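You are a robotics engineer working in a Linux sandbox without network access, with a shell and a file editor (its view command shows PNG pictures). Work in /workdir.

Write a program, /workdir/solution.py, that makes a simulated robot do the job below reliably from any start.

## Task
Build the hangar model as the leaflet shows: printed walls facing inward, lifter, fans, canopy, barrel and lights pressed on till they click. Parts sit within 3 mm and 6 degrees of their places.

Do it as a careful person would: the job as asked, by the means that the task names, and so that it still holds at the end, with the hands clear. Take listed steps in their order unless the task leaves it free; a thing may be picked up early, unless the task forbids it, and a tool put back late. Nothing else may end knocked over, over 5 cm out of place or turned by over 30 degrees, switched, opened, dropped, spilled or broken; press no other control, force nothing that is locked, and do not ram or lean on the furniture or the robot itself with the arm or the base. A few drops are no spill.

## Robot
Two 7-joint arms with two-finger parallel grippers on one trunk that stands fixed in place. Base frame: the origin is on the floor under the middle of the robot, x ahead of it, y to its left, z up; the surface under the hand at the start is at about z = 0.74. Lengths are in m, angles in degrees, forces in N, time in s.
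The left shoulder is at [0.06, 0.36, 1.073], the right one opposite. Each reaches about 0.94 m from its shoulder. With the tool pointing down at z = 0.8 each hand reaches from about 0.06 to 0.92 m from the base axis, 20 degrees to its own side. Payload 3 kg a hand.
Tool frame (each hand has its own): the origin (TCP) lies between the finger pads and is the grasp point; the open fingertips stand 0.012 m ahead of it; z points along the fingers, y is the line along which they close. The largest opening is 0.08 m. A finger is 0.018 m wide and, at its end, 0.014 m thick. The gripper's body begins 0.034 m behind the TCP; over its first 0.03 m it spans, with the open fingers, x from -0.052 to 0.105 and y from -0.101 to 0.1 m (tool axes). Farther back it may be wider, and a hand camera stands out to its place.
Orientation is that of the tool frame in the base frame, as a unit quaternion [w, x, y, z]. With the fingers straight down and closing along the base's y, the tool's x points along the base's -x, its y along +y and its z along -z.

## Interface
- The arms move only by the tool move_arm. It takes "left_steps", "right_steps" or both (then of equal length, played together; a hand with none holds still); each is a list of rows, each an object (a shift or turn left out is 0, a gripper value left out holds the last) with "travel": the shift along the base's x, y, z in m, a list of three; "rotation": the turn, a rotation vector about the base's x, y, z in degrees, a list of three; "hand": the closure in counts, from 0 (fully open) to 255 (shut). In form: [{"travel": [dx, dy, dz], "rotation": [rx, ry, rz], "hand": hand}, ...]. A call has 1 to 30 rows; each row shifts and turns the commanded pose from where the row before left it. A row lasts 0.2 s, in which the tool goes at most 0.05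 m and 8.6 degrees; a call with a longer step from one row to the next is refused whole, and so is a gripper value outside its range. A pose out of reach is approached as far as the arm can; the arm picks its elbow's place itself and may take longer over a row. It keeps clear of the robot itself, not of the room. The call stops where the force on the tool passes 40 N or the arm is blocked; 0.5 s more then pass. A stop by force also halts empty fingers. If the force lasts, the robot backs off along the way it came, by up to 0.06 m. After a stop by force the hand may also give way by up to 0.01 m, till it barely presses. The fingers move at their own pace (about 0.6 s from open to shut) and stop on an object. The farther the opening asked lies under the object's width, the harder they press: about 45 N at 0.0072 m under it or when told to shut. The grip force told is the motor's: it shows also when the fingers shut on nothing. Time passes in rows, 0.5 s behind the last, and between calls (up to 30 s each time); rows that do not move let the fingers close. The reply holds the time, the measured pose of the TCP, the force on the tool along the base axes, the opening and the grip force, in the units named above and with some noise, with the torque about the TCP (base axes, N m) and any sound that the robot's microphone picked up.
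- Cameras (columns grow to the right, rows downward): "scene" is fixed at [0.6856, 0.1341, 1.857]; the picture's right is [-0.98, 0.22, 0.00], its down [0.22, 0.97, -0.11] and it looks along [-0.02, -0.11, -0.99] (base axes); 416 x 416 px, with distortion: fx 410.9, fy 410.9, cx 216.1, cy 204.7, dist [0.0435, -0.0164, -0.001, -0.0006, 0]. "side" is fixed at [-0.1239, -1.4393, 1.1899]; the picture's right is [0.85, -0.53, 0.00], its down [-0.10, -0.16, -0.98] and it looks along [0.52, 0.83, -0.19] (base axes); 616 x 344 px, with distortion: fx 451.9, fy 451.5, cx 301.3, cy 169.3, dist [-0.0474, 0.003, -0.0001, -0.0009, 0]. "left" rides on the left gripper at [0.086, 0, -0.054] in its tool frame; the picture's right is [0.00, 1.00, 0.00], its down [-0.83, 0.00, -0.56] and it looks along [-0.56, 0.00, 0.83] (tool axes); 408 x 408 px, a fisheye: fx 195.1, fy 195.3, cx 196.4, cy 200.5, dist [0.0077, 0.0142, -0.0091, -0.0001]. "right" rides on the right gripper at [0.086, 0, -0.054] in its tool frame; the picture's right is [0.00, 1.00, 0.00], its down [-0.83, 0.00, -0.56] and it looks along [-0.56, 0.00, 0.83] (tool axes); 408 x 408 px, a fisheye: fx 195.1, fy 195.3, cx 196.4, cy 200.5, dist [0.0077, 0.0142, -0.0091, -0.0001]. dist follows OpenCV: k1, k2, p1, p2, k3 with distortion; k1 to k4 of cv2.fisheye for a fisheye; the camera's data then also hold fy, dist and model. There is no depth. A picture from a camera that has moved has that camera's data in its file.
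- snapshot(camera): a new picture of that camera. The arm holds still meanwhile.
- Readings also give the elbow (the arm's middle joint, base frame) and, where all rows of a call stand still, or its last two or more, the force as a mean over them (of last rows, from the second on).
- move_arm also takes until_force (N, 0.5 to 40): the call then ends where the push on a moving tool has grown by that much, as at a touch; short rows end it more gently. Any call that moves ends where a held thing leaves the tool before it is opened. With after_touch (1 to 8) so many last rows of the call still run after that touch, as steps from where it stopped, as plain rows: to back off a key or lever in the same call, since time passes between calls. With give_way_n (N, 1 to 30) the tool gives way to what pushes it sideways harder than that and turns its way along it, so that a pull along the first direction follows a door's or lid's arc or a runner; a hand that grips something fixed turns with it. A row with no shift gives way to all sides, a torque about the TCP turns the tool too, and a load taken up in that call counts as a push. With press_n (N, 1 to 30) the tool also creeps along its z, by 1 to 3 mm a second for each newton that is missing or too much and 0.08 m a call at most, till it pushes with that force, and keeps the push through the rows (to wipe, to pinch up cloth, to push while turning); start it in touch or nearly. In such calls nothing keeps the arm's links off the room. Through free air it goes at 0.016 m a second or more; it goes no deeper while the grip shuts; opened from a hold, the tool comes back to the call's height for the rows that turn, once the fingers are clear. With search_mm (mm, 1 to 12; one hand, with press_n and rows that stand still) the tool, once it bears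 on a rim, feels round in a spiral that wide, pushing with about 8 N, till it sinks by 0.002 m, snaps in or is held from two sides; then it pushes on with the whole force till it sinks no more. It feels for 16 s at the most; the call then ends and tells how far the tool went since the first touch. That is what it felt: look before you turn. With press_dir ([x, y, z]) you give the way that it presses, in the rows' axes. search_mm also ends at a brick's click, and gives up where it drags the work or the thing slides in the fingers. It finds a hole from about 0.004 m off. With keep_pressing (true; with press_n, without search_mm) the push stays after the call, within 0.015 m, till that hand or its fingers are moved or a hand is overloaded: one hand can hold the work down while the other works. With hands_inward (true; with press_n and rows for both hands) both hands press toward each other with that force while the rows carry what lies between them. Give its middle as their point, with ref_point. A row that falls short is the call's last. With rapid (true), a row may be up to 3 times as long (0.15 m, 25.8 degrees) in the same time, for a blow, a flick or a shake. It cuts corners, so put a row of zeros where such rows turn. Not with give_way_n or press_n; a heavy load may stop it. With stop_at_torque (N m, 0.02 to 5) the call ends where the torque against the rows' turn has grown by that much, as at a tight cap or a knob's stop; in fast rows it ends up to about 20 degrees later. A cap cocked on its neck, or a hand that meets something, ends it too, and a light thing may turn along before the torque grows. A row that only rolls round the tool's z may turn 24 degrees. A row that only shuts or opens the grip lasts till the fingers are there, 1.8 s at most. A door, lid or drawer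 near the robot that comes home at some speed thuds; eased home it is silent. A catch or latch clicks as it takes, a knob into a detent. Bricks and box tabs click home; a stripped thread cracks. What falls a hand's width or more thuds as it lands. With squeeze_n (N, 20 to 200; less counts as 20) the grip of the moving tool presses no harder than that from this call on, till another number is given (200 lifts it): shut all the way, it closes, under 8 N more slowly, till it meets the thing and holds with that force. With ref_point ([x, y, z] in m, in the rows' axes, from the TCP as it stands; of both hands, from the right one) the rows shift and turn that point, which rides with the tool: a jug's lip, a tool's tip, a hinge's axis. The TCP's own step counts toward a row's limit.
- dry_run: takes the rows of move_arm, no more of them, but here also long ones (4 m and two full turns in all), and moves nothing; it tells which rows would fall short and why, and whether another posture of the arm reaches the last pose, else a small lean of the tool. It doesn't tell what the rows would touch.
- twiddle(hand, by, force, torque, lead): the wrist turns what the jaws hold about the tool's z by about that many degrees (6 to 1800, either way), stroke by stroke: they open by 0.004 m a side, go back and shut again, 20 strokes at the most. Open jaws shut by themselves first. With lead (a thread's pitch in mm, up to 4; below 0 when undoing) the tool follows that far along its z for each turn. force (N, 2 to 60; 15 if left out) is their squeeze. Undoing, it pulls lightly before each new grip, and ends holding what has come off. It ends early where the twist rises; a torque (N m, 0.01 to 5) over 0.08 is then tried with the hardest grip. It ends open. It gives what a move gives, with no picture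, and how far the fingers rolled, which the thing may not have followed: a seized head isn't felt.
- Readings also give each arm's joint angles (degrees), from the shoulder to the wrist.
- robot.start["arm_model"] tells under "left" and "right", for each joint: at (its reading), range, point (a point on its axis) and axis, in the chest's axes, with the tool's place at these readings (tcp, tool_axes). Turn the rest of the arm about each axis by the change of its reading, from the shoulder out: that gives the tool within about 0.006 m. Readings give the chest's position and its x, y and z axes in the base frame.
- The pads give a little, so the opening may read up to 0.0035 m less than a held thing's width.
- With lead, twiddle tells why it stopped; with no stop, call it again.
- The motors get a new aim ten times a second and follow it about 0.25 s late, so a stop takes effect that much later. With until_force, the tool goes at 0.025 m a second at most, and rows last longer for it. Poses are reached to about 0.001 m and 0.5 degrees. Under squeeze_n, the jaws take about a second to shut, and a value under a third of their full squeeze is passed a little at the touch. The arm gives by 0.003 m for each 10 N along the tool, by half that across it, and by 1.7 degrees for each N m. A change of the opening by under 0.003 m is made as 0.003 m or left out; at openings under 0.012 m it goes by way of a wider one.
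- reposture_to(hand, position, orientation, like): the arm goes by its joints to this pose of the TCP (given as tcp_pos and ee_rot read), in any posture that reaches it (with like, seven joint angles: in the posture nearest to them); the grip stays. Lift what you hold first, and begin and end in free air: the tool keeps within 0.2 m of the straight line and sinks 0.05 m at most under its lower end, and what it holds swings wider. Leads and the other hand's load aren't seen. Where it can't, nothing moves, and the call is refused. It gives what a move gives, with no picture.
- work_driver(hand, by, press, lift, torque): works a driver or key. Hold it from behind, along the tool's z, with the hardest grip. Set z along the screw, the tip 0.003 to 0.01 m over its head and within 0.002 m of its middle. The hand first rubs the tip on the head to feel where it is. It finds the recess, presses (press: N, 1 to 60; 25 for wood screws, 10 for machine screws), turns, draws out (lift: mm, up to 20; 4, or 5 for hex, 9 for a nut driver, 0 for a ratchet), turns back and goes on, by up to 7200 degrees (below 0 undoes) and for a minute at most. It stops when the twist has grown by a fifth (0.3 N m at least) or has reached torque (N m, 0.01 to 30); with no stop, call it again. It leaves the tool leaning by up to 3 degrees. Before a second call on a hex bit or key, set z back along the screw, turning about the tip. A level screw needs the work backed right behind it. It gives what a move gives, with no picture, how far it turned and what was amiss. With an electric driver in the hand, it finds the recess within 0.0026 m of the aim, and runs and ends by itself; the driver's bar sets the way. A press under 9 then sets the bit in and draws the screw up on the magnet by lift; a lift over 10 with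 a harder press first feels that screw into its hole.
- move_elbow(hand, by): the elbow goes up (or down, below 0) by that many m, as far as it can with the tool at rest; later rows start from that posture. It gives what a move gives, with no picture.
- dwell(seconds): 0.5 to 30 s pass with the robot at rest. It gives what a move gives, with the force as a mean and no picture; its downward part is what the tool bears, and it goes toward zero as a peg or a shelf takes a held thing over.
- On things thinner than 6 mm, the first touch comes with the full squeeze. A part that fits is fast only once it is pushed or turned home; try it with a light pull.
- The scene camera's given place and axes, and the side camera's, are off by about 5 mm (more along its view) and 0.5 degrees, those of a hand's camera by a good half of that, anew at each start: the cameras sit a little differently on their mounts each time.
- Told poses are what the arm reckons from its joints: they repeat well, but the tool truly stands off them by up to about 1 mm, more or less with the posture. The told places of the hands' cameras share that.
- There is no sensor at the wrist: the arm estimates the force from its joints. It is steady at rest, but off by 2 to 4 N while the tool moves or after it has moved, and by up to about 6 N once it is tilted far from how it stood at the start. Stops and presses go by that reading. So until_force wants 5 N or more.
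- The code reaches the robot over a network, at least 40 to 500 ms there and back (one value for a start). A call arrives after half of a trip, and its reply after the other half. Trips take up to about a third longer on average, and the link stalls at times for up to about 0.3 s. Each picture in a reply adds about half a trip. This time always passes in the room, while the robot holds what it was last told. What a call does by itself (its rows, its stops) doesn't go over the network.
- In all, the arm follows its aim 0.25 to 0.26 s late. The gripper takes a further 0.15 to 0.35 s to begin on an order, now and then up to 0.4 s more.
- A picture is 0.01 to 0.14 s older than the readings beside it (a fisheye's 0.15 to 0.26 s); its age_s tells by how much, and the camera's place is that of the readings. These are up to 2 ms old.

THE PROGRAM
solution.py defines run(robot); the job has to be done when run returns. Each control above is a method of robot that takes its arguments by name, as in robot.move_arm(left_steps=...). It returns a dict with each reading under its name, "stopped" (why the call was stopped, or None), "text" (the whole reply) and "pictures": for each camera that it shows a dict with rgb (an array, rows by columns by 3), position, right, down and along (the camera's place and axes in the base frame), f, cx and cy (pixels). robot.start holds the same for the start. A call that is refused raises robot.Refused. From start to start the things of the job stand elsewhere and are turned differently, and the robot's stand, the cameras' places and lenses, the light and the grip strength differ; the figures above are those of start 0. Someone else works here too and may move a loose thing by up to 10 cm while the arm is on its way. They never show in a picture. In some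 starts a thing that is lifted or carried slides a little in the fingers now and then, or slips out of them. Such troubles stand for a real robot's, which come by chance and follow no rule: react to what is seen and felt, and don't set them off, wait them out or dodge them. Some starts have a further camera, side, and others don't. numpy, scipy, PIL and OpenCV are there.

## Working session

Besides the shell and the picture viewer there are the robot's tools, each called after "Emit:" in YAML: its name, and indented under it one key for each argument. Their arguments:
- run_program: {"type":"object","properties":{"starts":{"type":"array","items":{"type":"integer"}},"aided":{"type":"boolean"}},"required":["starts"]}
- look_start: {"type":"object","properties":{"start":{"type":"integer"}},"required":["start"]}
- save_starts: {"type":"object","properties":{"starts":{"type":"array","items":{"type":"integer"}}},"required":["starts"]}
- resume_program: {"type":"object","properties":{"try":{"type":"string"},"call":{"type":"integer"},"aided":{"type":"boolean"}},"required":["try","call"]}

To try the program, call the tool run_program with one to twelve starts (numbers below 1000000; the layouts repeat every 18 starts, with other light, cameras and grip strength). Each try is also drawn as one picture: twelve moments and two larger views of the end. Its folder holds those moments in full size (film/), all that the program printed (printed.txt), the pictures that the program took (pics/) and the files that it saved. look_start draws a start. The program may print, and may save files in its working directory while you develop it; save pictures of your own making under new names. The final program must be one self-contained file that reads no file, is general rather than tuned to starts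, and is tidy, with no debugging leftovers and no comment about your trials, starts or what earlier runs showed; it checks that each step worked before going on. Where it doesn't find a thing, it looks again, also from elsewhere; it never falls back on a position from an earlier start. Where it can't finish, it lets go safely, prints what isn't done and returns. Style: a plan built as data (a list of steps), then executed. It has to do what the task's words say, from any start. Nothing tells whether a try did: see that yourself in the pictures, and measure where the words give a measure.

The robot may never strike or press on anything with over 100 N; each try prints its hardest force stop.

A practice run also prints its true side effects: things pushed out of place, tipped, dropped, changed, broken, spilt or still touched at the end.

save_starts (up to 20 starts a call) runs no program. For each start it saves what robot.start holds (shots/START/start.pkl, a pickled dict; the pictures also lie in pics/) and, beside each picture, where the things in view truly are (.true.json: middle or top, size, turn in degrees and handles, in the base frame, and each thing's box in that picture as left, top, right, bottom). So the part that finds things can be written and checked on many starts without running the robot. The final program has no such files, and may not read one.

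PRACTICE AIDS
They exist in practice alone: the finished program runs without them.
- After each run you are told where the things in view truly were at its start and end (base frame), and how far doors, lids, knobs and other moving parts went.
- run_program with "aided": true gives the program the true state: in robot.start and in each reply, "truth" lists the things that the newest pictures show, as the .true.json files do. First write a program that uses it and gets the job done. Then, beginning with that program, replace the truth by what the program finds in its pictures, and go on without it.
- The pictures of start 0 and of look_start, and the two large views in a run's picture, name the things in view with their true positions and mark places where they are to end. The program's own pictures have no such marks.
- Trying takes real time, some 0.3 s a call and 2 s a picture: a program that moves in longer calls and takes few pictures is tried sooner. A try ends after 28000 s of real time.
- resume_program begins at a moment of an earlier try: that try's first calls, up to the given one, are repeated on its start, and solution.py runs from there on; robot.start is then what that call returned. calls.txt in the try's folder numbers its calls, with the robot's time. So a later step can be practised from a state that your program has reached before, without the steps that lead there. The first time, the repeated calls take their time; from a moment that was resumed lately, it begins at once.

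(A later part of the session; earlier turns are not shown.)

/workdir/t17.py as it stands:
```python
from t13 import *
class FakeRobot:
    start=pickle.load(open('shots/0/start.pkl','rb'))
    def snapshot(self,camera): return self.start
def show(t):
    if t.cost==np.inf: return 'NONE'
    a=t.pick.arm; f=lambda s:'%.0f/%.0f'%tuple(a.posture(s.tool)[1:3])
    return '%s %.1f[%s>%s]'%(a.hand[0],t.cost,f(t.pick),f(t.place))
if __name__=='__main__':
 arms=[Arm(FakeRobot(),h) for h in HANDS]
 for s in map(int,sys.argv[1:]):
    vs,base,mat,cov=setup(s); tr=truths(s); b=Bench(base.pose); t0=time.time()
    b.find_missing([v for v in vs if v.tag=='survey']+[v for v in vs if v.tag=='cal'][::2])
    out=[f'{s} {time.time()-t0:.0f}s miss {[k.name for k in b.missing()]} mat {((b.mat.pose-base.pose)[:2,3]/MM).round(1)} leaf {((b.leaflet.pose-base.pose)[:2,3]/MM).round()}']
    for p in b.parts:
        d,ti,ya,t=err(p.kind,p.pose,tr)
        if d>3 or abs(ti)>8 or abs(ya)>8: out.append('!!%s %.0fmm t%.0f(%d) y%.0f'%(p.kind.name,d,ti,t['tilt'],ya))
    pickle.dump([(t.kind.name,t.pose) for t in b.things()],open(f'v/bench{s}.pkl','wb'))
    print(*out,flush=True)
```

```bash
cd /workdir; cat src/p1_geom.py src/p2_models.py; cat t19.py; cat ed.py
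```

```text
"""Builds the hangar model of the leaflet with two arms and their hand cameras."""
import contextlib
import copy
import itertools
from collections import Counter
from dataclasses import dataclass, field
from functools import cache, cached_property

import cv2
import numpy as np
from scipy.optimize import least_squares
from scipy.spatial.transform import Rotation

MM = 0.001
X, Y, Z = np.eye(3)
HANDS = ("left", "right")
SIDE = {"left": 1, "right": -1}


# ---------------------------------------------------------------- poses (4 x 4)

def pose(position=(0, 0, 0), axes=np.eye(3)):
    T = np.eye(4)
    T[:3, :3], T[:3, 3] = axes, position
    return T


def turn(axis, degrees):
    return pose(axes=cv2.Rodrigues(np.radians(degrees) * np.asarray(axis, float))[0])


def inverse(T):
    return pose(-T[:3, :3].T @ T[:3, 3], T[:3, :3].T)


def apply(T, points):
    """Points moved by a pose, or by each of a stack of poses."""
    return np.asarray(points) @ T[..., :3, :3].swapaxes(-1, -2) + (T[:3, 3] if T.ndim == 2 else T[:, None, :3, 3])


def shifted(T, by):
    return pose(T[:3, 3] + by, T[:3, :3])


def raised(T, height):
    return shifted(T, Z * (height - T[2, 3]))


def swung(T, vector, point):
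    """T turned about a point by a rotation vector (radians, base axes)."""
    return pose(point, cv2.Rodrigues(np.asarray(vector, float))[0]) @ shifted(T, -point)


def swing_onto(a, b):
    """The rotation vector of the shortest turn that takes direction a to direction b."""
    axis = np.cross(a, b)
    return unit(axis if axis.any() else X) * np.arctan2(np.linalg.norm(axis), a @ b)


def nudged(T, twist):
    """T moved by a small shift and turn in its own axes."""
    return T @ pose(twist[:3], cv2.Rodrigues(np.asarray(twist[3:], float))[0])


def rotation_vector(axes):
    return cv2.Rodrigues(axes)[0][:, 0] if np.trace(axes) < 3 - 1e-8 else (axes - axes.T)[[2, 0, 1], [1, 2, 0]] / 2


def twist_between(A, B):
    D = inverse(A) @ B
    return np.r_[D[:3, 3], rotation_vector(D[:3, :3])]


def gap(A, B):
    """Distance (m) and angle (degrees) between two poses."""
    twist = twist_between(A, B)
    return np.linalg.norm(twist[:3]), np.degrees(np.linalg.norm(twist[3:]))


def unit(v):
    return v / (np.linalg.norm(v, axis=-1, keepdims=True) + 1e-12)


def heading(v):
    return np.degrees(np.arctan2(v[1], v[0]))


def wrapped(degrees):
    return (degrees + 180) % 360 - 180


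# ---------------------------------------------------------------- shapes

class Solid:
    """A convex body between two matching loops of corners, given in mm."""

    def __init__(self, lower, upper, paint=None, top_paint=None):
        n = len(lower)
        self.corners = np.vstack([lower, upper]) * MM
        self.faces = [list(range(n)), list(range(n, 2 * n))]
        self.faces += [[i, (i + 1) % n, (i + 1) % n + n, i + n] for i in range(n)]
        self.paints = [paint, top_paint or paint] + [paint] * n
        self.centre = self.corners.mean(0)
        self.radius = np.linalg.norm(self.corners - self.centre, axis=1).max()
        normals = []
        for face in self.faces:
            loop = self.corners[face]
            normal = unit(np.cross(loop - loop[0], np.roll(loop, -1, 0) - loop[0]).sum(0) / MM ** 2)
            normals.append(normal * np.sign(normal @ (loop.mean(0) - self.centre)))
        self.normals = np.array(normals)
        self.offsets = (self.corners @ self.normals.T).max(0)
        self.edges = [edge for i in range(n) for edge in (
            (i, (i + 1) % n, 0, i + 2), (i + n, (i + 1) % n + n, 1, i + 2), (i, i + n, i + 2, (i - 1) % n + 2))]
        self.outlines = [np.vstack([np.linspace(a, b, 1 + int(np.linalg.norm(b - a) / 0.02), endpoint=False)
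                                    for a, b in zip(self.corners[face], self.corners[np.roll(face, -1)])])
                         for face in self.faces]

    def distance(self, points):
        """How far the points lie outside (below 0: inside); a little short near the edges."""
        return (points @ self.normals.T - self.offsets).max(-1)

    def hides(self, eye, points, grown=0.0):
        """Which of the points the body covers, seen from the eye."""
        height = self.normals @ eye - self.offsets - grown
        rate = (points - eye) @ self.normals.T
        rate[np.abs(rate) < 1e-12] = 1e-12
        cut = -height / rate
        return np.where(rate < 0, cut, 0).max(1) < np.where(rate > 0, cut, 1).min(1)


def prism(outline, low, high, *paints):
    return Solid([(x, y, low) for x, y in outline], [(x, y, high) for x, y in outline], *paints)


def slab(profile, half_width, *paints):
    return Solid([(x, -half_width, z) for x, z in profile], [(x, half_width, z) for x, z in profile], *paints)


def rectangle(xs, ys):
    return [(xs[0], ys[0]), (xs[1], ys[0]), (xs[1], ys[1]), (xs[0], ys[1])]


def box(xs, ys, zs, *paints):
    return prism(rectangle(xs, ys), *zs, *paints)


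def circle(radius, z, at=(0, 0), n=24):
    a = (np.arange(n) + 0.5) * 2 * np.pi / n
    radius *= np.pi / n / np.sin(np.pi / n)
    return np.c_[at[0] + radius * np.cos(a), at[1] + radius * np.sin(a), np.full(n, z)]


def cylinder(radius, zs, *paints, at=(0, 0), top_radius=None, n=24):
    return Solid(circle(radius, zs[0], at, n), circle(top_radius or radius, zs[1], at, n), *paints)


def along(a, b, spacing):
    n = max(1, round(np.linalg.norm(b - a) / spacing))
    return a + np.outer((np.arange(n) + 0.5) / n, b - a)


@dataclass
class Mark:
    """A line on a face (mm): a thin stroke, or the border of a patch that lies to the line's left."""
    path: object
    tint: tuple
    normal: tuple = (0, 0, 1)
    paint: str = None
    stroke: bool = False
    closed: bool = True

    def encloses(self, points, normals):
        path = np.array(self.path, float)
        u = unit(path[1] - path[0])
        axes = np.array([u, np.cross(self.normal, u), self.normal])
        outline = np.float32((path - path[0]) @ axes[:2].T)
        return np.array([abs(z) < 0.1 and n @ self.normal > 0 and cv2.pointPolygonTest(outline, (x, y), False) > 0
                         for (x, y, z), n in zip((points / MM - path[0]) @ axes.T, normals)])


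class Shape:
    """Convex solids with marks, sampled along their edges and over their skin."""

    def __init__(self, solids, marks=(), spacing=1.0, grain=2.5):
        self.solids = solids
        self.corners = np.vstack([solid.corners for solid in solids])
        self.centre = (self.corners.min(0) + self.corners.max(0)) / 2
        self.radius = np.linalg.norm(self.corners - self.centre, axis=1).max()
        self.sample_edges(marks, spacing * MM)
        self.sample_skin(grain * MM)
        for mark in marks:
            if mark.paint:
                self.paint[mark.encloses(self.skin, self.patch)] = mark.paint

    def distance(self, points, but=None):
        return np.min([s.distance(points) for s in self.solids if s is not but] + [np.ones(points.shape[:-1])], 0)

    def hides(self, eye, points, grown=0.0):
        return np.any([solid.hides(eye, points, grown) for solid in self.solids], 0)

    def sample_edges(self, marks, spacing):
        rows = []
        for solid in self.solids:
            for i, j, f, g in solid.edges:
                a, b, n, m = solid.corners[i], solid.corners[j], solid.normals[f], solid.normals[g]
                points = along(a, b, spacing)
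                step = (b - a) / len(points)
                for own, other in ((n, m), (m, n)):
                    beyond = points + 0.2 * MM * unit(other - own * (own @ other)) - 0.05 * MM * own
                    points = points[self.distance(beyond, solid) > 0]
                rows += [np.r_[p, step, n, m, 0, 0, 0, n @ m < 0.6, 0] for p in points]
        for mark in (mark for mark in marks if mark.tint):
            path = np.array(mark.path, float) * MM
            for a, b in list(zip(path, np.roll(path, -1, 0)))[:None if mark.closed else -1]:
                points = along(a, b, spacing)
                rows += [np.r_[p, (b - a) / len(points), mark.normal, mark.normal, unit(np.array(mark.tint)),
                               1, mark.stroke] for p in points]
        rows = np.array(rows)
        self.edge, self.step, self.face_a, self.face_b, self.tint = (rows[:, k:k + 3] for k in range(0, 15, 3))
        self.sharp, self.stroke = rows[:, 15] > 0, rows[:, 16] > 0

    def sample_skin(self, grain):
        rows, paints = [], []
        for solid in self.solids:
            for face, normal, paint in zip(solid.faces, solid.normals, solid.paints):
                loop = solid.corners[face]
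                u = unit(loop[1] - loop[0])
                axes = np.array([u, np.cross(normal, u)])
                flat = (loop - loop[0]) @ axes.T
                lines = [along(flat[:, [k]].min(0), flat[:, [k]].max(0), grain)[:, 0] for k in (0, 1)]
                points = loop[0] + np.array(list(itertools.product(*lines))) @ axes
                points = points[solid.distance(points) < 1e-6]
                area = cv2.contourArea(np.float32(flat / MM)) * MM ** 2 / max(1, len(points))
                points = points[self.distance(points + 0.1 * MM * normal, solid) > 0]
                rows += [np.r_[p, normal * area] for p in points]
                paints += [paint] * len(points)
        self.skin, self.patch = np.array(rows)[:, :3], np.array(rows)[:, 3:]
        self.paint = np.array(paints, object)


# ---------------------------------------------------------------- the kit (mm; a part's origin is under its middle)

DARKER, LIGHTER, YELLOWER, GREYER = (-1, -1, -1), (1, 1, 1), (1, 0.6, -1), (-0.5, 0.3, 1)
POSTS = [(-95, 60), (0, 60), (95, 60), (-95, -35)]
SLOTS = (-52, 0, 52)
RING_CENTRE, RING_RADIUS = (20, -24), 53.8


def on_top(xs, ys, z, tint, paint):
    return Mark([(x, y, z) for x, y in rectangle(xs, ys)], tint, paint=paint)


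def on_front(outline, tint, paint):
    return Mark([(x, -1.5, z) for x, z in outline], tint, (0, -1, 0), paint)


def socket(radius, at=(0, 0)):
    return Mark(circle(radius, 0, at, 12)[::-1], DARKER, (0, 0, -1), "dark")


POST_SHAPE = Shape([solid for x, y in POSTS for solid in (
    box((x - 3.25, x + 3.25), (y - 3.25, y + 3.25), (0, 69)), cylinder(2.25, (69, 89), at=(x, y), n=12))], (), 9, 9)


def base_shape():
    solids = [box((-120, 120), (-85, 85), (-16, 0), "dark", "grey")] + POST_SHAPE.solids
    marks = [Mark(circle(RING_RADIUS, 0, RING_CENTRE, 96), YELLOWER, stroke=True),
             Mark([(82.6, -38, 0), (105.8, -24, 0), (82.6, -10, 0)], LIGHTER, paint="white")]
    marks += [Mark([(x, -83, 0), (x, 83, 0)], DARKER, stroke=True, closed=False) for x in range(-100, 101, 20)]
    marks += [Mark([(-118, y, 0), (118, y, 0)], DARKER, stroke=True, closed=False) for y in 21.25 * np.arange(-3, 4)]
    return Shape(solids, marks, spacing=2.5, grain=8)


def hull_shape():
    solids = [box((-35.5, 20.5), (-15.9, 15.9), (0, 19.7), "white"),
              slab([(20.5, 0.5), (35.5, 4.2), (35.5, 8.4), (20.5, 19.4)], 14.5, "orange")]
    solids += [prism([(-31.5, 15.9 * s), (4.9, 15.9 * s), (-6.2, 52 * s), (-28.4, 52 * s)], 0.5, 4.5, "white")
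               for s in (1, -1)]
    solids += [cylinder(1.9, (z, z + 6), "white", at=(x, y), n=8)
               for x, y, z in ((-17.5, 41, 4.5), (-17.5, -41, 4.5), (-2, 0, 19.7), (10, 0, 19.7))]
    marks = [on_top((x, x + 3), (-11.1, 11.1), 19.7, (0, -0.6, -1), "orange") for x in (-33.5, -27.5, -21.5)]
    return Shape(solids, marks, grain=3)


def pillar_shape():
    solids = [box(sorted((2 * sx, 10.9 * sx)), sorted((2 * sy, 10.9 * sy)), (0, 70), "slate")
              for sx in (1, -1) for sy in (1, -1)] + [box((-6.6, 6.6), (-6.6, 6.6), (0, 70), "slate")]
    bore = rectangle((-3.65, 3.65), (-3.65, 3.65))
    return Shape(solids, [Mark([(x, y, 70) for x, y in bore], DARKER),
                          Mark([(x, y, 0) for x, y in bore[::-1]], DARKER, (0, 0, -1))], grain=3)


def rail_shape():
    solids = [box((-106, 106), (36.5, 58.5), (0, 10), "yellow"), box((-106, -84), (-58.5, 36.5), (0, 10), "yellow")]
    return Shape(solids, [Mark(circle(3, 10, (x, y - 12.5), 12), DARKER) for x, y in POSTS], spacing=2, grain=5)


def wall_shape(ground, prints):
    marks = [on_front(rectangle((-40.4, 40.4), (0.1, 62)), None, ground),
             on_front(rectangle((-40.4, 40.4), (62, 67.9)), None, "dark"),
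             Mark([(-40, -1.5, 62), (40, -1.5, 62)], DARKER, (0, -1, 0), closed=False)]
    return Shape([box((-40.5, 40.5), (-1.5, 1.5), (0, 68), "pale")], marks + prints, spacing=1.5, grain=3)


def pipe(x, z, tint, paint):
    return on_front([(x, z), (32.5, z), (32.5, z + 5), (x + 4, z + 5), (x + 4, 62), (x, 62)], tint, paint)


def holder_shape(filled):
    ridges = [box((-40, 40), sorted((y + 2 * s, y + 9 * s)), (6, 20), "wood") for y in SLOTS for s in (1, -1)]
    walls = [box((-40.5, 40.5), (y - 1.5, y + 1.5), (6, 74)) for y in filled]
    return Shape([box((-40, 40), (-70, 70), (0, 6), "wood")] + ridges + walls, spacing=2, grain=6)


def leaflet_shape():
    profile = [(0, 0), (193, 0), (193, 265), (158, 265), (0, 8)]
    return Shape([Solid(*([(x, y, z) for y, z in profile] for x in (-212, 212)), "white")], spacing=8, grain=20)


def fan_shape():
    marks = [Mark(circle(8.1, 12.4), GREYER, paint="pale"), socket(2.5)]
    return Shape([cylinder(10.5, (0, 12.4), "orange")], marks, grain=2)


def canopy_shape():
    body = slab([(-12.8, 0), (12.8, 0), (12.8, 8), (3.3, 13.5), (-12.8, 13.5)], 10, "blue")
    hollow = Mark([(x, y, 0) for x, y in rectangle((-13, 13), (10, -10))], None, (0, 0, -1), "dark")
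    return Shape([body], [hollow], grain=2)


def light_shape():
    return Shape([cylinder(8.1, (0, 13), "iron"), cylinder(7.2, (13, 17.3), "amber"),
                  cylinder(7.2, (17.3, 20), "amber", top_radius=4.1)], grain=2)


@dataclass
class Grip:
    """Where the pads may take a part (mm), along which of its axes they close, and how wide it is there."""
    point: tuple
    width: float
    axis: np.ndarray = field(default_factory=Y.copy)
    cost: float = 0.0


@dataclass(eq=False)
class Kind:
    """A sort of thing. Ups are its axes that can point up at rest; it looks the same fold times round its z."""
    name: str
    shape: Shape
    grips: tuple = ()
    ups: tuple = (Z,)
    fold: int = 1
    reversible: bool = False

    @cached_property
    def symmetries(self):
        turns = [turn(Z, 360 * k / self.fold) for k in range(self.fold)]
        return np.array(turns + [swung(T, np.pi * X, self.shape.centre) for T in turns if self.reversible])


ROUND = 24
WALL_GRIPS = [Grip((x, 0, 56), 3, cost=abs(x) / 30) for x in (0, -20, 20)]
BASE = Kind("base", base_shape(), [Grip((*POSTS[3], 57), 6.5, axis) for axis in (X, Y)])
MAT = Kind("mat", Shape([box((-400, 400), (-150, 150), (-10, 0), "dark", "green")], spacing=8, grain=20))
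LEAFLET = Kind("leaflet", leaflet_shape())
HOLDER = Kind("holder", holder_shape(()), fold=2)
FULL_HOLDER = holder_shape(SLOTS)
BARREL = Kind("barrel", Shape([cylinder(10.9, (0, 30), "red")], grain=2),
              [Grip((0, 0, 18), 21.5), Grip((0, 0, 15), 30, Z, 0.5)], (Z, X, -Z), ROUND)
HULL = Kind("lifter", hull_shape(), [Grip((-9, 0, 12), 32), Grip((9, 0, 12), 32, cost=0.3)])
FAN = Kind("fan", fan_shape(), [Grip((0, 0, 7), 20.5), Grip((0, 0, 6.4), 12.8, Z, 0.5)], (Z, X, -Z), ROUND)
CANOPY = Kind("canopy", canopy_shape(), [Grip((0, 0, 7), 20), Grip((0, 0, 6), 26, X, 0.6)], (Z, X, Y, -X, -Y, -Z))
PILLAR = Kind("pillar", pillar_shape(),
              [Grip((0, 0, 57), 22), Grip((0, 0, 40), 22, cost=0.3), Grip((0, 0, 35), 70, Z, 0.5)], (Z, X), 4, True)
RAIL = Kind("rail", rail_shape(), [Grip((x, 47.5, 5), 22, cost=abs(x + 30) / 60) for x in (-30, -65, 30, 65)]
            + [Grip((-95, y, 5), 22, X, 1.3 - y / 100) for y in (10, -12, -42)])
LIGHT = Kind("light", light_shape(), [Grip((0, 0, 8), 16.2)], (Z, X), ROUND)
WINDOW_WALL = Kind("window wall", wall_shape("pale", [
    on_front(rectangle((x - 8.5, x + 8.5), (31, 52.7)), DARKER, "slate") for x in (-20, 0, 20)]), WALL_GRIPS)
PIPE_WALL = Kind("pipe wall", wall_shape("leaf", [
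    pipe(-24.5, 18, LIGHTER, "pale"), pipe(-15, 29, (1, 0, 0), "wood"), pipe(-5.3, 40, LIGHTER, "pale")]), WALL_GRIPS)
DOOR_WALL = Kind("door wall", wall_shape("orange", [
    on_front(rectangle((-23.5, 23.5), (0.2, 51)), GREYER, "pale")]), WALL_GRIPS)
WALLS = (WINDOW_WALL, PIPE_WALL, DOOR_WALL)


# ---------------------------------------------------------------- the gripper (mm, tool axes)

def tapered(*ends):
    """A body between two rectangles, each given as its xs, ys and z."""
    return Solid(*([(x, y, z) for x, y in rectangle(xs, ys)] for xs, ys, z in ends))


def finger_shape(side):
    def section(inner, outer, half_width, z):
        return (-half_width, half_width), (inner * side, outer * side), z
    return Shape([tapered(section(0, 14, 9, 12), section(0, 16, 9.5, -6)),
                  tapered(section(5, 16, 9.5, -6), section(12, 27, 10.5, -24)),
                  tapered(section(4, 27, 10.5, -24), section(4, 27, 10.5, -36))], spacing=4, grain=6)


PAD_CENTRE, FINGERTIP = 3.5 * MM, 12 * MM
FINGERS = {side: finger_shape(side) for side in (1, -1)}
PALM = Shape([box((-20, 20), (-101, 101), (-108, -34))], spacing=20, grain=20)
HAND = Shape([tapered(((-19, 19), (-101, 101), -34), ((-32, 32), (-101, 101), -108)),
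              box((-52, -22), (-16, 16), (-81, -44)),
              slab([(76, -60), (94, -48), (112, -69), (92, -84)], 14),
              slab([(28, -88), (80, -64), (92, -84), (30, -104)], 10)], spacing=6, grain=8)
WRIST = Shape([box((-60, 60), (-90, 90), (-170, -112)), box((-60, 60), (-60, 60), (-290, -170))], spacing=15, grain=25)
BODY_POINTS = np.float32(np.vstack([HAND.corners, HAND.edge, HAND.skin, WRIST.edge, WRIST.skin]))
SIGHT_LINE = np.outer(np.linspace(0.2, 1, 30), (0.086, 0, -0.054))
JOINT_POINTS = np.vstack([circle(75 * np.cos(a), -75 * np.sin(a), n=12) for a in (0, 0.5, 1, 1.4)]) * MM


def finger_points(*openings):
    return np.vstack([points + Y * side * opening / 2 for side, shape in FINGERS.items()
                      for points in (shape.corners, shape.edge, shape.skin) for opening in openings])


def gripper_covers(tool, opening):
    return [(PALM, tool)] + [(shape, tool @ pose(Y * side * opening / 2)) for side, shape in FINGERS.items()]
from t17 import *
KINDS={k.name:k for k in [MAT,BASE,LEAFLET,HOLDER,*WALLS,*KIT]}
def bench(s):
    L=[Thing(KINDS[n],T) for n,T in pickle.load(open(f'v/bench{s}.pkl','rb'))]
    b=Bench(L[1].pose); b.mat,b.leaflet,b.holder=L[0],L[2],L[3]; b.parts=L[4:]; return b
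if __name__=='__main__':
 arms=[Arm(FakeRobot(),h) for h in HANDS]
 for s in map(int,sys.argv[1:]):
    b=bench(s); out=[str(s)]; t0=time.time()
    for arm in arms: arm.chain.fence=b.middle[1]+TABLE_HALF_WIDTH-LINK_RADIUS
    for step in PLAN:
        if step.kind is BASE and s in (3,13): b.move_base(shifted(b.base.pose,.04*unit((arms[0].shoulder-b.middle)*(1,1,0))))
        goal=b.base.pose@step.place; line=step.kind.name[:4]+':'
        for _ in range(4):
            ps=[p for p in b.parts if p.kind is step.kind and not p.built]
            if not ps: break
            t,p=min([(Planner(arms,b.relief(p),b.floor,p.kind,goal,[]).next_transfer(p.pose),p) for p in ps],key=lambda o:o[0].cost)
            line+=show(t)+' '
            if t.cost==np.inf and "DRAG" not in line:
                t=Planner(arms,b.relief(p),b.floor,p.kind,goal,[]).drag(p.pose); line+="DRAG "+show(t)+" "
            if t.cost==np.inf or t.final: p.pose=goal; p.built=True; break
            T=t.place.part; up=max((Z,X,-X,Y,-Y,-Z),key=lambda u:T[2,:3]@u)
            p.pose=b.floor.lowered(p.kind.shape.corners,swung(T,swing_onto(T[:3,:3]@up,Z),apply(T,p.kind.shape.centre)))
        out+=[line] if s in (3,13) or len(line)>30 or "NONE" in line else []
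    print('%.0fs'%(time.time()-t0),*out,flush=True)
def sub(f,*prs):
    s=open('/workdir/src/'+f).read()
    for a,b in zip(prs[::2],prs[1::2]):
        assert s.count(a)==1,(f,s.count(a),a); s=s.replace(a,b)
    open('/workdir/src/'+f,'w').write(s)
def between(f,a,b,new):
    s=open('/workdir/src/'+f).read(); i=s.index(a); j=s.index(b,i) if b else len(s)
    open('/workdir/src/'+f,'w').write(s[:i]+new+s[j:])
```

```bash
cd /workdir; cat src/p3_vision.py src/p4_find.py; cat t17.py | head -40; cat t44.py
```

```text
# ---------------------------------------------------------------- pictures

# Mean and spread of log red/green, log blue/green and log brightness, with the plate's grey as the unit.
PAINTS = {
    "green": ((-0.40, -0.17, -0.30), (0.06, 0.04, 0.45)),
    "wood": ((0.22, -0.33, 0.10), (0.045, 0.06, 0.40)),
    "grey": ((0.00, 0.01, 0.05), (0.035, 0.04, 0.25)),
    "pale": ((0.05, -0.06, 0.10), (0.07, 0.08, 0.40)),
    "white": ((0.03, -0.04, 0.58), (0.06, 0.06, 0.25)),
    "dark": ((-0.02, -0.10, -0.90), (0.11, 0.09, 0.35)),
    "iron": ((0.00, -0.07, -0.50), (0.08, 0.09, 0.45)),
    "slate": ((-0.15, 0.09, -0.75), (0.08, 0.08, 0.40)),
    "blue": ((-0.45, 0.40, -0.30), (0.15, 0.11, 0.40)),
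    "red": ((0.75, -0.16, -0.30), (0.20, 0.08, 0.45)),
    "orange": ((0.48, -0.60, -0.30), (0.10, 0.18, 0.40)),
    "amber": ((0.36, -0.90, 0.10), (0.08, 0.27, 0.30)),
    "yellow": ((0.20, -1.10, 0.10), (0.06, 0.20, 0.40)),
    "leaf": ((-0.35, -0.37, -0.70), (0.15, 0.07, 0.35)),
}
GROUNDS = ("green", "wood", "grey")


def told_camera_pose(picture):
    u, _, v = np.linalg.svd(np.array([picture["right"], picture["down"], picture["along"]], float).T)
    return pose(picture["position"], u @ v)


class View:
    """A picture with its camera. Covers are (shape, pose) of what may stand in front of things."""

    def __init__(self, picture, tool, mount, opening=0.08, grey=100.0):
        self.tool, self.pose, self.grey = tool, tool @ mount, grey
        self.likenesses = {}
        self.focal = np.array([picture["f"], picture.get("fy", picture["f"])], float)
        self.middle = np.array([picture["cx"], picture["cy"]], float)
        self.lens = np.r_[np.asarray(picture.get("dist", []), float), np.zeros(5)]
        self.fisheye = picture.get("model") == "fisheye"
        self.rgb = cv2.GaussianBlur(np.asarray(picture["rgb"], np.float32), (0, 0), 0.7)
        self.covers = gripper_covers(tool, opening)

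    def pixels(self, points):
        """Pixels of points given in the camera's axes."""
        x, y, z = np.moveaxis(points, -1, 0)
        k = self.lens
        if self.fisheye:
            r = np.hypot(x, y) + 1e-12
            angle = np.minimum(np.arctan2(r, z), 1.5)
            a = angle ** 2
            scale = angle * (1 + a * (k[0] + a * (k[1] + a * (k[2] + a * k[3])))) / r
            u, v = x * scale, y * scale
        else:
            x, y = np.clip(x / np.maximum(z, 1e-6), -1.2, 1.2), np.clip(y / np.maximum(z, 1e-6), -1.2, 1.2)
            a = x * x + y * y
            scale = 1 + a * (k[0] + a * (k[1] + a * k[4]))
            u = x * scale + 2 * k[2] * x * y + k[3] * (a + 2 * x * x)
            v = y * scale + 2 * k[3] * x * y + k[2] * (a + 2 * y * y)
        return np.stack([u, v], -1) * self.focal + self.middle

    def project(self, points):
        return self.pixels(apply(inverse(self.pose), points))

    def framed(self, pixels, border=4):
        size = np.array(self.rgb.shape[1::-1])
        inside = ((pixels > border) & (pixels < size - 1 - border)).all(-1)
        if self.fisheye:
            inside &= np.linalg.norm((pixels - self.middle) / self.focal, axis=-1) < FISHEYE_RIM
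        return inside

    def hidden(self, points, shape, T, margin=0.0):
        eye, local = apply(inverse(T), self.pose[:3, 3]), apply(inverse(T), points)
        near = np.linalg.norm(np.cross(unit(local - eye), shape.centre - eye), axis=1) < shape.radius + margin
        if near.any():
            near[near] = shape.hides(eye, local[near], margin)
        return near

    def uncovered(self, points):
        return ~np.any([self.hidden(points, *cover, COVER_MARGIN) for cover in self.covers], 0)

    def behind(self, covers):
        view = copy.copy(self)
        view.covers = self.covers + covers
        return view

    def colours(self, points):
        pixels = self.project(points)
        return sample(self.rgb, pixels[None])[0][self.framed(pixels) & self.uncovered(points)]

    def mask(self, covers):
        """1 where neither the view's own covers nor these are in the picture."""
        mask = np.uint8(self.framed(np.indices(self.rgb.shape[1::-1]).T)).copy()
        for shape, T in self.covers + covers:
            to_camera = inverse(self.pose) @ T
            for outline in (apply(to_camera, outline) for solid in shape.solids for outline in solid.outlines):
                if outline[:, 2].max() > 0:
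                    cv2.fillPoly(mask, [np.int32(np.round(self.pixels(outline)))], 0)
        return np.float32(cv2.erode(mask, np.ones((5, 5))))

    def likeness(self, paint):
        if paint not in self.likenesses:
            mean, spread = np.float32(PAINTS[paint])
            tone = cv2.transform(np.log(self.rgb / np.float32(self.grey) + 0.1),
                                 np.float32([[1, -1, 0], [0, -1, 1], [1 / 3] * 3]))
            self.likenesses[paint] = (1 + (((tone - mean) / spread) ** 2).sum(-1) / 5) ** -4
        return self.likenesses[paint]

    def evidence(self, paint):
        """A picture of how much each pixel speaks for (1) or against (-1) the paint."""
        alike = "grey" if paint == "iron" else paint
        own, ground = self.likeness(paint), sum(self.likeness(p) for p in GROUNDS if p != alike)
        return np.minimum((own - ground) / (own + ground + 0.03), 0.3 if paint in ("dark", "iron") else 1)


FISHEYE_RIM = 1.08
COVER_MARGIN = 1.0 * MM


def sample(image, pixels, how=cv2.INTER_LINEAR):
    pixels = np.float32(pixels)
    return cv2.remap(image, pixels[..., 0], pixels[..., 1], how, borderMode=cv2.BORDER_REPLICATE)


@dataclass
class Matches:
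    """Edge points of a shape, each with the edge found for it in a picture."""
    pixels: np.ndarray
    normals: np.ndarray
    slopes: np.ndarray
    offsets: np.ndarray
    weights: np.ndarray
    lengths: np.ndarray
    index: np.ndarray


def match_edges(view, shape, T, reach):
    """Searches across each visible edge of the shape, up to reach pixels to both sides."""
    to_camera = inverse(view.pose) @ T
    eye = inverse(to_camera)[:3, 3]
    sight = unit(eye - shape.edge)
    a, b = (sight * shape.face_a).sum(1), (sight * shape.face_b).sum(1)
    index = np.flatnonzero((a * b < 0) | (shape.sharp & (np.minimum(a, b) > 0.15)))
    index = index[view.framed(view.pixels(apply(to_camera, shape.edge[index])))]
    index = index[~shape.hides(eye, shape.edge[index], -0.05 * MM)]
    index = index[view.uncovered(apply(T, shape.edge[index]))]
    if len(index) < 4:
        return None
    points = shape.edge[index]
    pixels = view.pixels(apply(to_camera, points))
    rates = (view.pixels(apply(to_camera, points[:, None] + 1e-5 * np.eye(3))) - pixels[:, None]) / 1e-5
    run = np.einsum("nk,nkj->nj", shape.step[index], rates)
    tangents = unit(run)
    normals = np.c_[tangents[:, 1], -tangents[:, 0]]
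    slope = np.einsum("nkj,nj->nk", rates, normals)

    count = int(np.ceil(2 * reach)) + 1
    steps = np.arange(-count - 4, count + 5) / 2
    line = pixels[:, None] + steps[:, None] * normals[:, None]
    colours = sum(sample(view.rgb, line + k * tangents[:, None], cv2.INTER_CUBIC) for k in (-1, 0, 1)) / 3
    level = np.abs(colours).mean(1, keepdims=True) + 1
    colours = colours ** 2 / (2 * level)  # In linear light a blurred edge is steepest at its true place.
    rise = colours[:, 6:-2] - colours[:, 2:-6]
    ridge = 2 * colours[:, 4:-4] - colours[:, 8:] - colours[:, :-8]
    tint = shape.tint[index]
    strength = np.einsum("nsc,nc->ns", np.where(shape.stroke[index, None, None], ridge, rise), tint)
    hue = rise - unit(colours[:, 4:-4]) * (rise * unit(colours[:, 4:-4])).sum(2, keepdims=True)
    plain = np.sqrt((rise ** 2).sum(2) + HUE_WEIGHT * (hue ** 2).sum(2))
    strength = np.where(tint.any(1)[:, None], strength, plain)

    before, here, after = strength[:, :-2], strength[:, 1:-1], strength[:, 2:]
    places = steps[5:-5] + 0.25 * (after - before) / np.maximum(2 * here - before - after, 1e-6)
    faint = 4 + 0.045 * np.linalg.norm(level, axis=2)
    merit = np.where((here >= before) & (here > after) & (here > 3), here ** 2 / (here ** 2 + faint ** 2), 0)
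    best = (merit * np.exp(-0.5 * (steps[5:-5] / reach) ** 2)).argmax(1)
    rows = np.arange(len(index))
    found = merit[rows, best]
    return Matches(pixels, normals, np.c_[slope, np.cross(points, slope)], np.where(found > 0, places[rows, best], 0),
                   found, np.minimum(np.linalg.norm(run, axis=1), 4.0), index)


HUE_WEIGHT = 4.0


def fit_edges(views, shape, T, prior=None, reaches=(4, 3, 2, 1.5, 1.5)):
    """Refines a pose on the edges in the views. Gives it with the share of the edges that agree.

    A prior maps a pose to residuals, in standard deviations."""
    share = 0.0
    for reach in reaches:
        found = [m for m in (match_edges(view, shape, T, reach) for view in views) if m]
        if not found:
            return T, 0.0
        slopes, offsets, weights, lengths = (np.concatenate([getattr(m, name) for m in found])
                                             for name in ("slopes", "offsets", "weights", "lengths"))
        stiffness, pull = np.diag([1 / 0.01 ** 2] * 3 + [1 / 0.2 ** 2] * 3), np.zeros(6)
        if prior:
            now = prior(T)
            rates = np.array([prior(nudged(T, 1e-5 * e)) - now for e in np.eye(6)]).T / 1e-5
            stiffness, pull = stiffness + rates.T @ rates, -rates.T @ now
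        twist = np.zeros(6)
        for width in (reach, reach / 2, reach / 3, reach / 3):
            w = weights * lengths / (1 + ((offsets - slopes @ twist) / width) ** 2) ** 2
            twist = np.linalg.solve(stiffness + slopes.T @ (slopes * w[:, None]), pull + slopes.T @ (w * offsets))
        T = nudged(T, twist)
        share = (lengths * weights * np.exp(-0.5 * ((offsets - slopes @ twist) / 0.7) ** 2)).sum() / lengths.sum()
    return T, share


def print_score(views, shape, T):
    """The length of the shape's print that the views bear out, less a share of what they ought to show."""
    found = filter(None, (match_edges(view, shape, T, 1.5) for view in views))
    return sum((m.lengths * (m.weights * np.exp(-0.5 * m.offsets ** 2) - 0.3))[shape.tint[m.index].any(1)].sum()
               for m in found)


def crosswise_support(view, shape, T):
    """The length of the edges that agree, and of all. Those across the picture count most: a slide moves them."""
    m = match_edges(view, shape, T, 1.5)
    if not m:
        return 0.0, 0.0
    lengths = m.lengths * (0.25 + m.normals[:, 1] ** 2)
    return (lengths * m.weights * np.exp(-m.offsets ** 2)).sum(), lengths.sum()


# ---------------------------------------------------------------- finding the base

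TABLE_Z = 0.74
PLATE_Z = TABLE_Z + 0.026


def ground_grid(xs, ys, z, cell):
    x, y = np.meshgrid(np.arange(*xs, cell), np.arange(*ys, cell), indexing="ij")
    return np.stack([x, y, np.full(x.shape, z)], -1)


def level_at(z, slack=1 * MM, lean=0.003):
    return lambda T: np.r_[(T[2, 3] - z) / slack, T[2, :2] / lean]


def peaks(image, spacing, count):
    """Flat indices of the highest local maxima above zero."""
    tops = np.flatnonzero((image >= cv2.dilate(image, np.ones((2 * spacing + 1,) * 2))) & (image > 0))
    return tops[np.argsort(-image.ravel()[tops])[:count]]


def find_base(view):
    """Finds the plate by its yellow ring and white arrow. Gives its pose, or None."""
    cell, eye = 1.5 * MM, view.pose[:3, 3]
    grid = ground_grid(eye[0] + np.array([-0.4, 0.4]), eye[1] + np.array([-0.4, 0.4]), PLATE_Z, cell)
    pixels = view.project(grid)
    yellow = np.log(sample(view.rgb, pixels) + 30) @ np.float32([0.5, 0.5, -1])
    lines = np.clip(cv2.GaussianBlur(yellow, (0, 0), 1) - cv2.GaussianBlur(yellow, (0, 0), 5), -0.05, 0.05)
    ring = cv2.circle(np.zeros((81, 81), np.float32), (40, 40), round(RING_RADIUS * MM / cell), 1, 1)
    arrow = np.array([(88, -29, 0), (88, -19, 0), (92, -24, 0), (97, -24, 0), (92, -41, 0), (92, -7, 0)]) * MM
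    for centre in grid.reshape(-1, 3)[peaks(cv2.filter2D(lines * view.framed(pixels), -1, ring), 10, 3)]:
        guesses = [pose(centre) @ turn(Z, yaw) @ pose(-np.r_[RING_CENTRE, 0] * MM) for yaw in range(360)]
        white = np.log(sample(view.rgb, view.project(np.array([apply(T, arrow) for T in guesses]))).min(-1) + 30)
        T, _ = fit_edges([view], BASE.shape, guesses[(white @ [1, 1, 1, 1, -2, -2]).argmax()],
                         level_at(PLATE_Z, 1 * MM, 0.001), (6, 4, 3))
        T, share = fit_edges([view], BASE.shape, T)
        if share > BASE_SHARE:
            return T
    return None


BASE_SHARE = 0.36


def calibrate(views, base):
    """The camera's true place on its mount, from views of the plate. Gives it with the plate's pose."""
    fits = [fit_edges([view], BASE.shape, base, reaches=(8, 6, 4, 3, 2, 1.5, 1.5)) for view in views]
    seen = [(view.pose, inverse(view.pose) @ T) for view, (T, share) in zip(views, fits) if share > BASE_SHARE]
    if len(seen) < 4:
        return None

    def residuals(x):
        correction, T = nudged(np.eye(4), x[:6]), nudged(base, x[6:])
        misses = [twist_between(T, told @ correction @ plate) / np.repeat([0.4 * MM, 0.002], 3) for told, plate in seen]
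        return np.concatenate(misses + [x[:6] / np.repeat([4 * MM, 0.008], 3), level_at(PLATE_Z)(T)])

    best = least_squares(residuals, np.zeros(12), x_scale=MM, loss="soft_l1", f_scale=2)
    return (nudged(np.eye(4), best.x[:6]), nudged(base, best.x[6:])) if np.abs(best.fun).mean() < 2 else None


# ---------------------------------------------------------------- finding the parts

@dataclass(eq=False)
class Thing:
    kind: Kind
    pose: np.ndarray
    built: bool = False

    @property
    def centre(self):
        return apply(self.pose, self.kind.shape.centre)

    @property
    def cover(self):
        return self.kind.shape, self.pose

    def overlaps(self, other):
        T, cores = inverse(other.pose) @ self.pose, [solid.corners.mean(0) for solid in self.kind.shape.solids]
        return any(other.kind.shape.distance(apply(T, points)).min() < depth
                   for points, depth in ((self.kind.shape.skin, -3 * MM), (cores, 0)))


class Floor:
    """The table with the level slabs that lie on it."""

    def __init__(self, slabs):
        self.slabs = [(inverse(slab.pose), slab.kind.shape.solids[0].corners.max(0), slab.pose[2, 3]) for slab in slabs]

    def height(self, points):
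        z = np.full(points.shape[:-1], TABLE_Z)
        for back, half, top in self.slabs:
            local = np.abs(apply(back, points))
            z[(local[..., 0] < half[0]) & (local[..., 1] < half[1])] = top
        return z

    def lowered(self, points, poses):
        """The poses raised or lowered till the points just touch."""
        placed, poses = apply(poses, points), poses.copy()
        poses[..., 2, 3] += (self.height(placed) - placed[..., 2]).max(-1)
        return poses

    def rests(self, shape, T):
        """How the thing may lie at about this pose: level or, across a step, leaning."""
        ground = self.height(apply(T, shape.edge))
        found = [self.lowered(shape.edge, T)]
        if np.ptp(ground) == 0:
            return found
        middle = np.average(shape.skin, 0, np.linalg.norm(shape.patch, axis=1))
        outward = unit(shape.edge[ground < ground.max()].mean(0) - shape.edge[ground == ground.max()].mean(0))
        ways = [np.zeros(3)] + [turn(Z, a)[:3, 0] for a in range(0, 360, 30)]
        for weight in (middle, middle + outward * 0.15 * shape.radius):
            T = found[0]
            for step in [3 * MM] * 6 + [1 * MM] * 4:
                poses = np.array([swung(T, way * step / shape.radius, apply(T, middle)) for way in ways])
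                poses = self.lowered(shape.edge, poses)
                T = poses[apply(poses, [weight])[:, 0, 2].argmin()]
            if all(gap(T, other)[1] > 2 for other in found):
                found.append(T)
        return found


def resting(shape, T, slack=1):
    """A prior that keeps the height, within some slack, and unless the thing leans its tilt."""
    up, height = T[2, :3], apply(T, shape.centre)[2]
    play = 1 if np.abs(up).max() > 0.9999 else 8
    spread = 0.15 * MM * np.r_[slack, [play / shape.radius / 4] * 2]
    return lambda S: np.r_[apply(S, shape.centre)[2] - height, S[:2, :3] @ up] / spread


class Witness:
    """A view's evidence for the paints of a shape, with what is known to be something else left out."""

    def __init__(self, view, covers):
        self.view, self.covers = view.behind(covers), [cover for cover in covers if cover[0] is not MAT.shape]
        self.mask, self.layers = view.mask(self.covers), {}
        self.weight = 0.6 * self.mask + 0.4 * view.mask([])

    def says(self, paint, pixels):
        if paint not in self.layers:
            self.layers[paint] = cv2.merge([self.view.evidence(paint) * self.mask, self.weight])
        return sample(self.layers[paint], pixels)


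def ground_evidence(witnesses, paint, grid):
    total = 0
    for witness in witnesses:
        nearness = np.linalg.norm(grid - witness.view.pose[:3, 3], axis=-1, keepdims=True) ** -3
        total = total + nearness * witness.says(paint, witness.view.project(grid))
    return np.float32(total[..., 0] / (total[..., 1] + 1))


def paint_score(witnesses, shape, poses, count=None, but=None):
    """For each pose: the evidence summed over the shape's pixels, and the number of these pixels."""
    chosen = np.random.default_rng(0).permutation(len(shape.skin))[:count]
    total = np.zeros((len(poses), 2))
    for paint in set(shape.paint[chosen]) - {None, but}:
        index = chosen[shape.paint[chosen] == paint]
        for witness in witnesses:
            to_camera = np.float32(inverse(witness.view.pose) @ poses)
            points = apply(to_camera, np.float32(shape.skin[index]))
            facing = -(np.float32(shape.patch[index]) @ to_camera[:, :3, :3].swapaxes(1, 2) * points).sum(-1)
            area = np.maximum(facing, 0) * (points ** 2).sum(-1) ** -1.5 * witness.view.focal.prod()
            total += (witness.says(paint, witness.view.pixels(points)) * area[..., None]).sum(1)
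    return total.T * len(shape.skin) / len(chosen)


def paint_share(witnesses, shape, T):
    """The mean evidence over the shape's pixels. Iron doesn't count, since any shadow looks like it."""
    score, area = paint_score(witnesses, shape, T[None], but="iron")[:, 0]
    return score / (area + 10)


def spun(poses, angles, pivots, places):
    """Poses turned about upright lines through the pivots, which then go to the places."""
    moves = np.tile(np.eye(4), (len(angles), 1, 1))
    moves[:, :3, :3] = Rotation.from_rotvec(np.outer(angles, Z)).as_matrix()
    moves[:, :2, 3] = (places - (moves[:, :3, :3] @ pivots[..., None])[..., 0])[:, :2]
    return moves @ poses


def differs(kind, A, B):
    shape, angle = kind.shape, gap(A, B)[1]
    if A[:3, 2] @ B[:3, 2] > 0.9:
        angle = abs(wrapped(angle * kind.fold)) / kind.fold
    return angle > 35 or np.linalg.norm(apply(A, shape.centre) - apply(B, shape.centre)) > 0.015


def distinct(kind, poses, scores, count):
    kept = []
    for k in np.argsort(-scores)[:400]:
        if scores[k] > 0 and len(kept) < count and all(differs(kind, poses[k], T) for T in kept):
            kept.append(poses[k])
    return kept


def guesses(kind, up, witnesses, floor, grid, count, rng):
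    """Poses with this axis up that fit the paints, drawn at random from where the paints show and then improved."""
    shape = kind.shape
    rest = swung(np.eye(4), swing_onto(up, Z), shape.centre)
    rest[2, 3] -= apply(rest, shape.corners)[:, 2].min()
    skin, facing = apply(rest, shape.skin), np.where(np.isin(shape.paint, ("dark", None)), -1, unit(shape.patch) @ up)
    upward = facing > facing.max() - 0.5
    middle = apply(rest, shape.centre) * (1, 1, 0)
    foot = apply(inverse(rest), [middle] if shape.radius < 0.05 else apply(rest, shape.corners) * (1, 1, 0))
    drawn = []
    for paint in sorted(set(shape.paint[upward])):
        points = skin[upward & (shape.paint == paint)]
        cells = np.dstack([grid[..., :2], floor.height(grid) + 0.9 * points[:, 2].mean()])
        shown = np.maximum(ground_evidence(witnesses, paint, cells) + 0.3, 0) ** 2
        odds = np.float64(shown / (cv2.GaussianBlur(shown, (0, 0), 5) + 0.05)).ravel() + 1e-9
        places = rng.choice(cells.reshape(-1, 3), count * int(100 + 5 * shape.radius / MM), p=odds / odds.sum())
        drawn.append(spun(rest, rng.uniform(0, 2 * np.pi, len(places)), rng.choice(points, len(places)), places))
    poses = floor.lowered(foot, np.concatenate(drawn))
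    score, area = paint_score(witnesses, shape, poses, 80)
    poses = np.array(distinct(kind, poses, score + 0.5 * area, count))
    for step in (6, 6, 4, 3, 2, 1.2, 0.8) * (len(poses) > 0):
        tries = np.repeat(poses, 24, 0)
        noise = rng.normal(0, step * MM, (len(tries), 3)) * (np.arange(len(tries)) % 24 > 0)[:, None]
        pivots = apply(tries, [shape.centre])[:, 0]
        tries = floor.lowered(foot, spun(tries, 2 * noise[:, 2] / shape.radius, pivots, pivots + noise))
        scores = paint_score(witnesses, shape, tries, 200)[0].reshape(-1, 24)
        poses = tries[24 * np.arange(len(poses)) + scores.argmax(1)]
    return list(poses)


@dataclass
class Sighting:
    pose: np.ndarray
    paint: float
    edges: float
    merit: float = 0.0

    @property
    def quality(self):
        return self.paint + 2 * self.edges

    @property
    def sound(self):
        return self.quality > 0.85 and self.edges > 0.25

    @property
    def convincing(self):
        return self.sound and self.paint > 0.2


def sightings(kind, witnesses, floor, grid, count=1):
    """Up to count things of the kind on the grid. Each is a list of readings of its pose, the likeliest first."""
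    shape, rng, found = kind.shape, np.random.default_rng(1), []
    poses = np.array([T for up in kind.ups for T in guesses(kind, up, witnesses, floor, grid, 6 + 4 * count, rng)])
    if not len(poses):
        return []
    score, (telling, area) = paint_score(witnesses, shape, poses)[0], paint_score(witnesses, shape, poses, but="iron")
    centres, left = apply(poses, [shape.centre])[:, 0], np.minimum(score, telling) > 0
    for other, T in witnesses[0].covers:
        left &= other.distance(apply(inverse(T) @ poses, shape.skin[::8])).min(1) > -3 * MM
    while left.any() and len(found) < count + 2:
        best = np.where(left, telling / (area + 50), 0).argmax()
        rivals = left & (np.linalg.norm((centres - centres[best])[:, :2], axis=1) < max(0.02, 0.7 * shape.radius))
        left &= ~rivals
        sizes = [paint_score([witness], shape, poses[[best]], 200)[1, 0] for witness in witnesses]
        near = [witnesses[k] for k in np.argsort(sizes)[::-1][:3]]
        kept = distinct(kind, poses, np.where(rivals, score - 0.5 * score[rivals].max(), 0), 12)
        found.append(judged(kind, near, [rest for T in kept for rest in floor.rests(shape, T)]))
    return sorted(found, key=lambda readings: -readings[0].quality)[:count]


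def socket_evidence(views, T):
    """How strongly the views show a hole in the middle of a round part's underside; below 0 where it is blank."""
    total = 0.0
    for view in views:
        facing = unit(T[:3, 3] - view.pose[:3, 3]) @ T[:3, 2]
        hole, rim = (view.colours(apply(T, np.vstack([circle(r, 0, n=12) for r in radii]) * MM)).sum(1)
                     for radii in ((0.8, 1.8), (4.5, 5.5)))
        if facing > 0.25 and len(hole) == len(rim) == 24:
            total += facing * min(1 - np.percentile(hole, 20) / np.median(rim) - 0.1, 0.1)
    return total


def judged(kind, witnesses, poses):
    """Fits each pose to the edges and sorts the results by how well they explain the pictures."""
    shape, views = kind.shape, [witness.view for witness in witnesses]

    def reverse(T):
        return swung(T, np.pi * T[:3, 0], apply(T, shape.centre))

    if kind is PILLAR:
        poses = [T @ turn(Z, a) for T in poses for a in (range(0, 90, 15) if T[2, 2] > 0.9 else [0])]
    fits = [fit_edges(views, shape, T, resting(shape, T), (4, 3, 2, 1.5)) for T in poses]
    if kind is BARREL:
        fits = [(max(T, reverse(T), key=lambda S: socket_evidence(views, S)), share) for T, share in fits]
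    elif kind.fold == ROUND:
        T = reverse(max(fits, key=lambda fit: fit[1])[0])
        fits.append(fit_edges(views, shape, T, resting(shape, T), (2, 1.5)))
    score, area = paint_score(witnesses, shape, np.array([T for T, _ in fits]))
    readings = [Sighting(T, paint_share(witnesses, shape, T), share, 0.5 * s / (area.max() + 1) + share)
                for (T, share), s in zip(fits, score)]
    return sorted(readings, key=lambda reading: -reading.merit)
from t13 import *
class FakeRobot:
    start=pickle.load(open('shots/0/start.pkl','rb'))
    def snapshot(self,camera): return self.start
def show(t):
    if t.cost==np.inf: return 'NONE'
    a=t.pick.arm; f=lambda s:'%.0f/%.0f'%tuple(a.posture(s.tool)[1:3])
    return '%s %.1f[%s>%s]'%(a.hand[0],t.cost,f(t.pick),f(t.place))
if __name__=='__main__':
 arms=[Arm(FakeRobot(),h) for h in HANDS]
 for s in map(int,sys.argv[1:]):
    vs,base,mat,cov=setup(s); tr=truths(s); b=Bench(base.pose); t0=time.time()
    b.find_missing([v for v in vs if v.tag=='survey']+[v for v in vs if v.tag=='cal'][::2])
    out=[f'{s} {time.time()-t0:.0f}s miss {[k.name for k in b.missing()]} mat {((b.mat.pose-base.pose)[:2,3]/MM).round(1)} leaf {((b.leaflet.pose-base.pose)[:2,3]/MM).round()}']
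    for p in b.parts:
        d,ti,ya,t=err(p.kind,p.pose,tr)
        if d>3 or abs(ti)>8 or abs(ya)>8: out.append('!!%s %.0fmm t%.0f(%d) y%.0f'%(p.kind.name,d,ti,t['tilt'],ya))
    pickle.dump([(t.kind.name,t.pose) for t in b.things()],open(f'v/bench{s}.pkl','wb'))
    print(*out,flush=True)
exec(open('rv.py').read())
import sys
np.set_printoptions(precision=2,suppress=True,linewidth=200)
def why(arm,angles,poses):
    c=arm.chain
    for i,goal in enumerate(poses+3*poses[-1:]):
        tool,axes,points=c.placed(angles); sl=np.minimum(angles-c.limits[0],c.limits[1]-angles)
        if sl.min()<3 or points[:,1].max()>c.fence-.005 or abs(axes[3,2])>.65: return 'FAIL %d/%d q%s y%.3f/%.3f ax%.2f %s'%(i,len(poses),angles.round(),points[:,1].max(),c.fence,axes[3,2],P(tool))
        rates=np.hstack([np.cross(axes,tool[:3,3]-points),axes]); miss=np.r_[(goal-tool)[:3,3],rotation_vector(goal[:3,:3]@tool[:3,:3].T)]
        angles=angles+np.degrees(rates@np.linalg.solve(rates.T@rates+1e-6*np.eye(6),miss))
    return 'ok q%s ax%.2f'%(angles.round(),axes[3,2])
if __name__=='__main__':
  for f in sys.argv[1:]:
    B=load('runs/'+f); arm=B.arms[0]; print(f,arm.chain.limits,arm.reading('joint angles'))
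    def go(a,goal):
        print('goal',P(goal),a.wrist(goal))
        for r in B.routes(a,goal): print('  ',why(a,a.reading('joint angles'),a.path(r)))
    B.go=go; Arm.look=lambda s:None; Arm.grip=lambda s,o:None
    B.views_of(min(B.bench.parts,key=lambda p:p.centre[0]))
```

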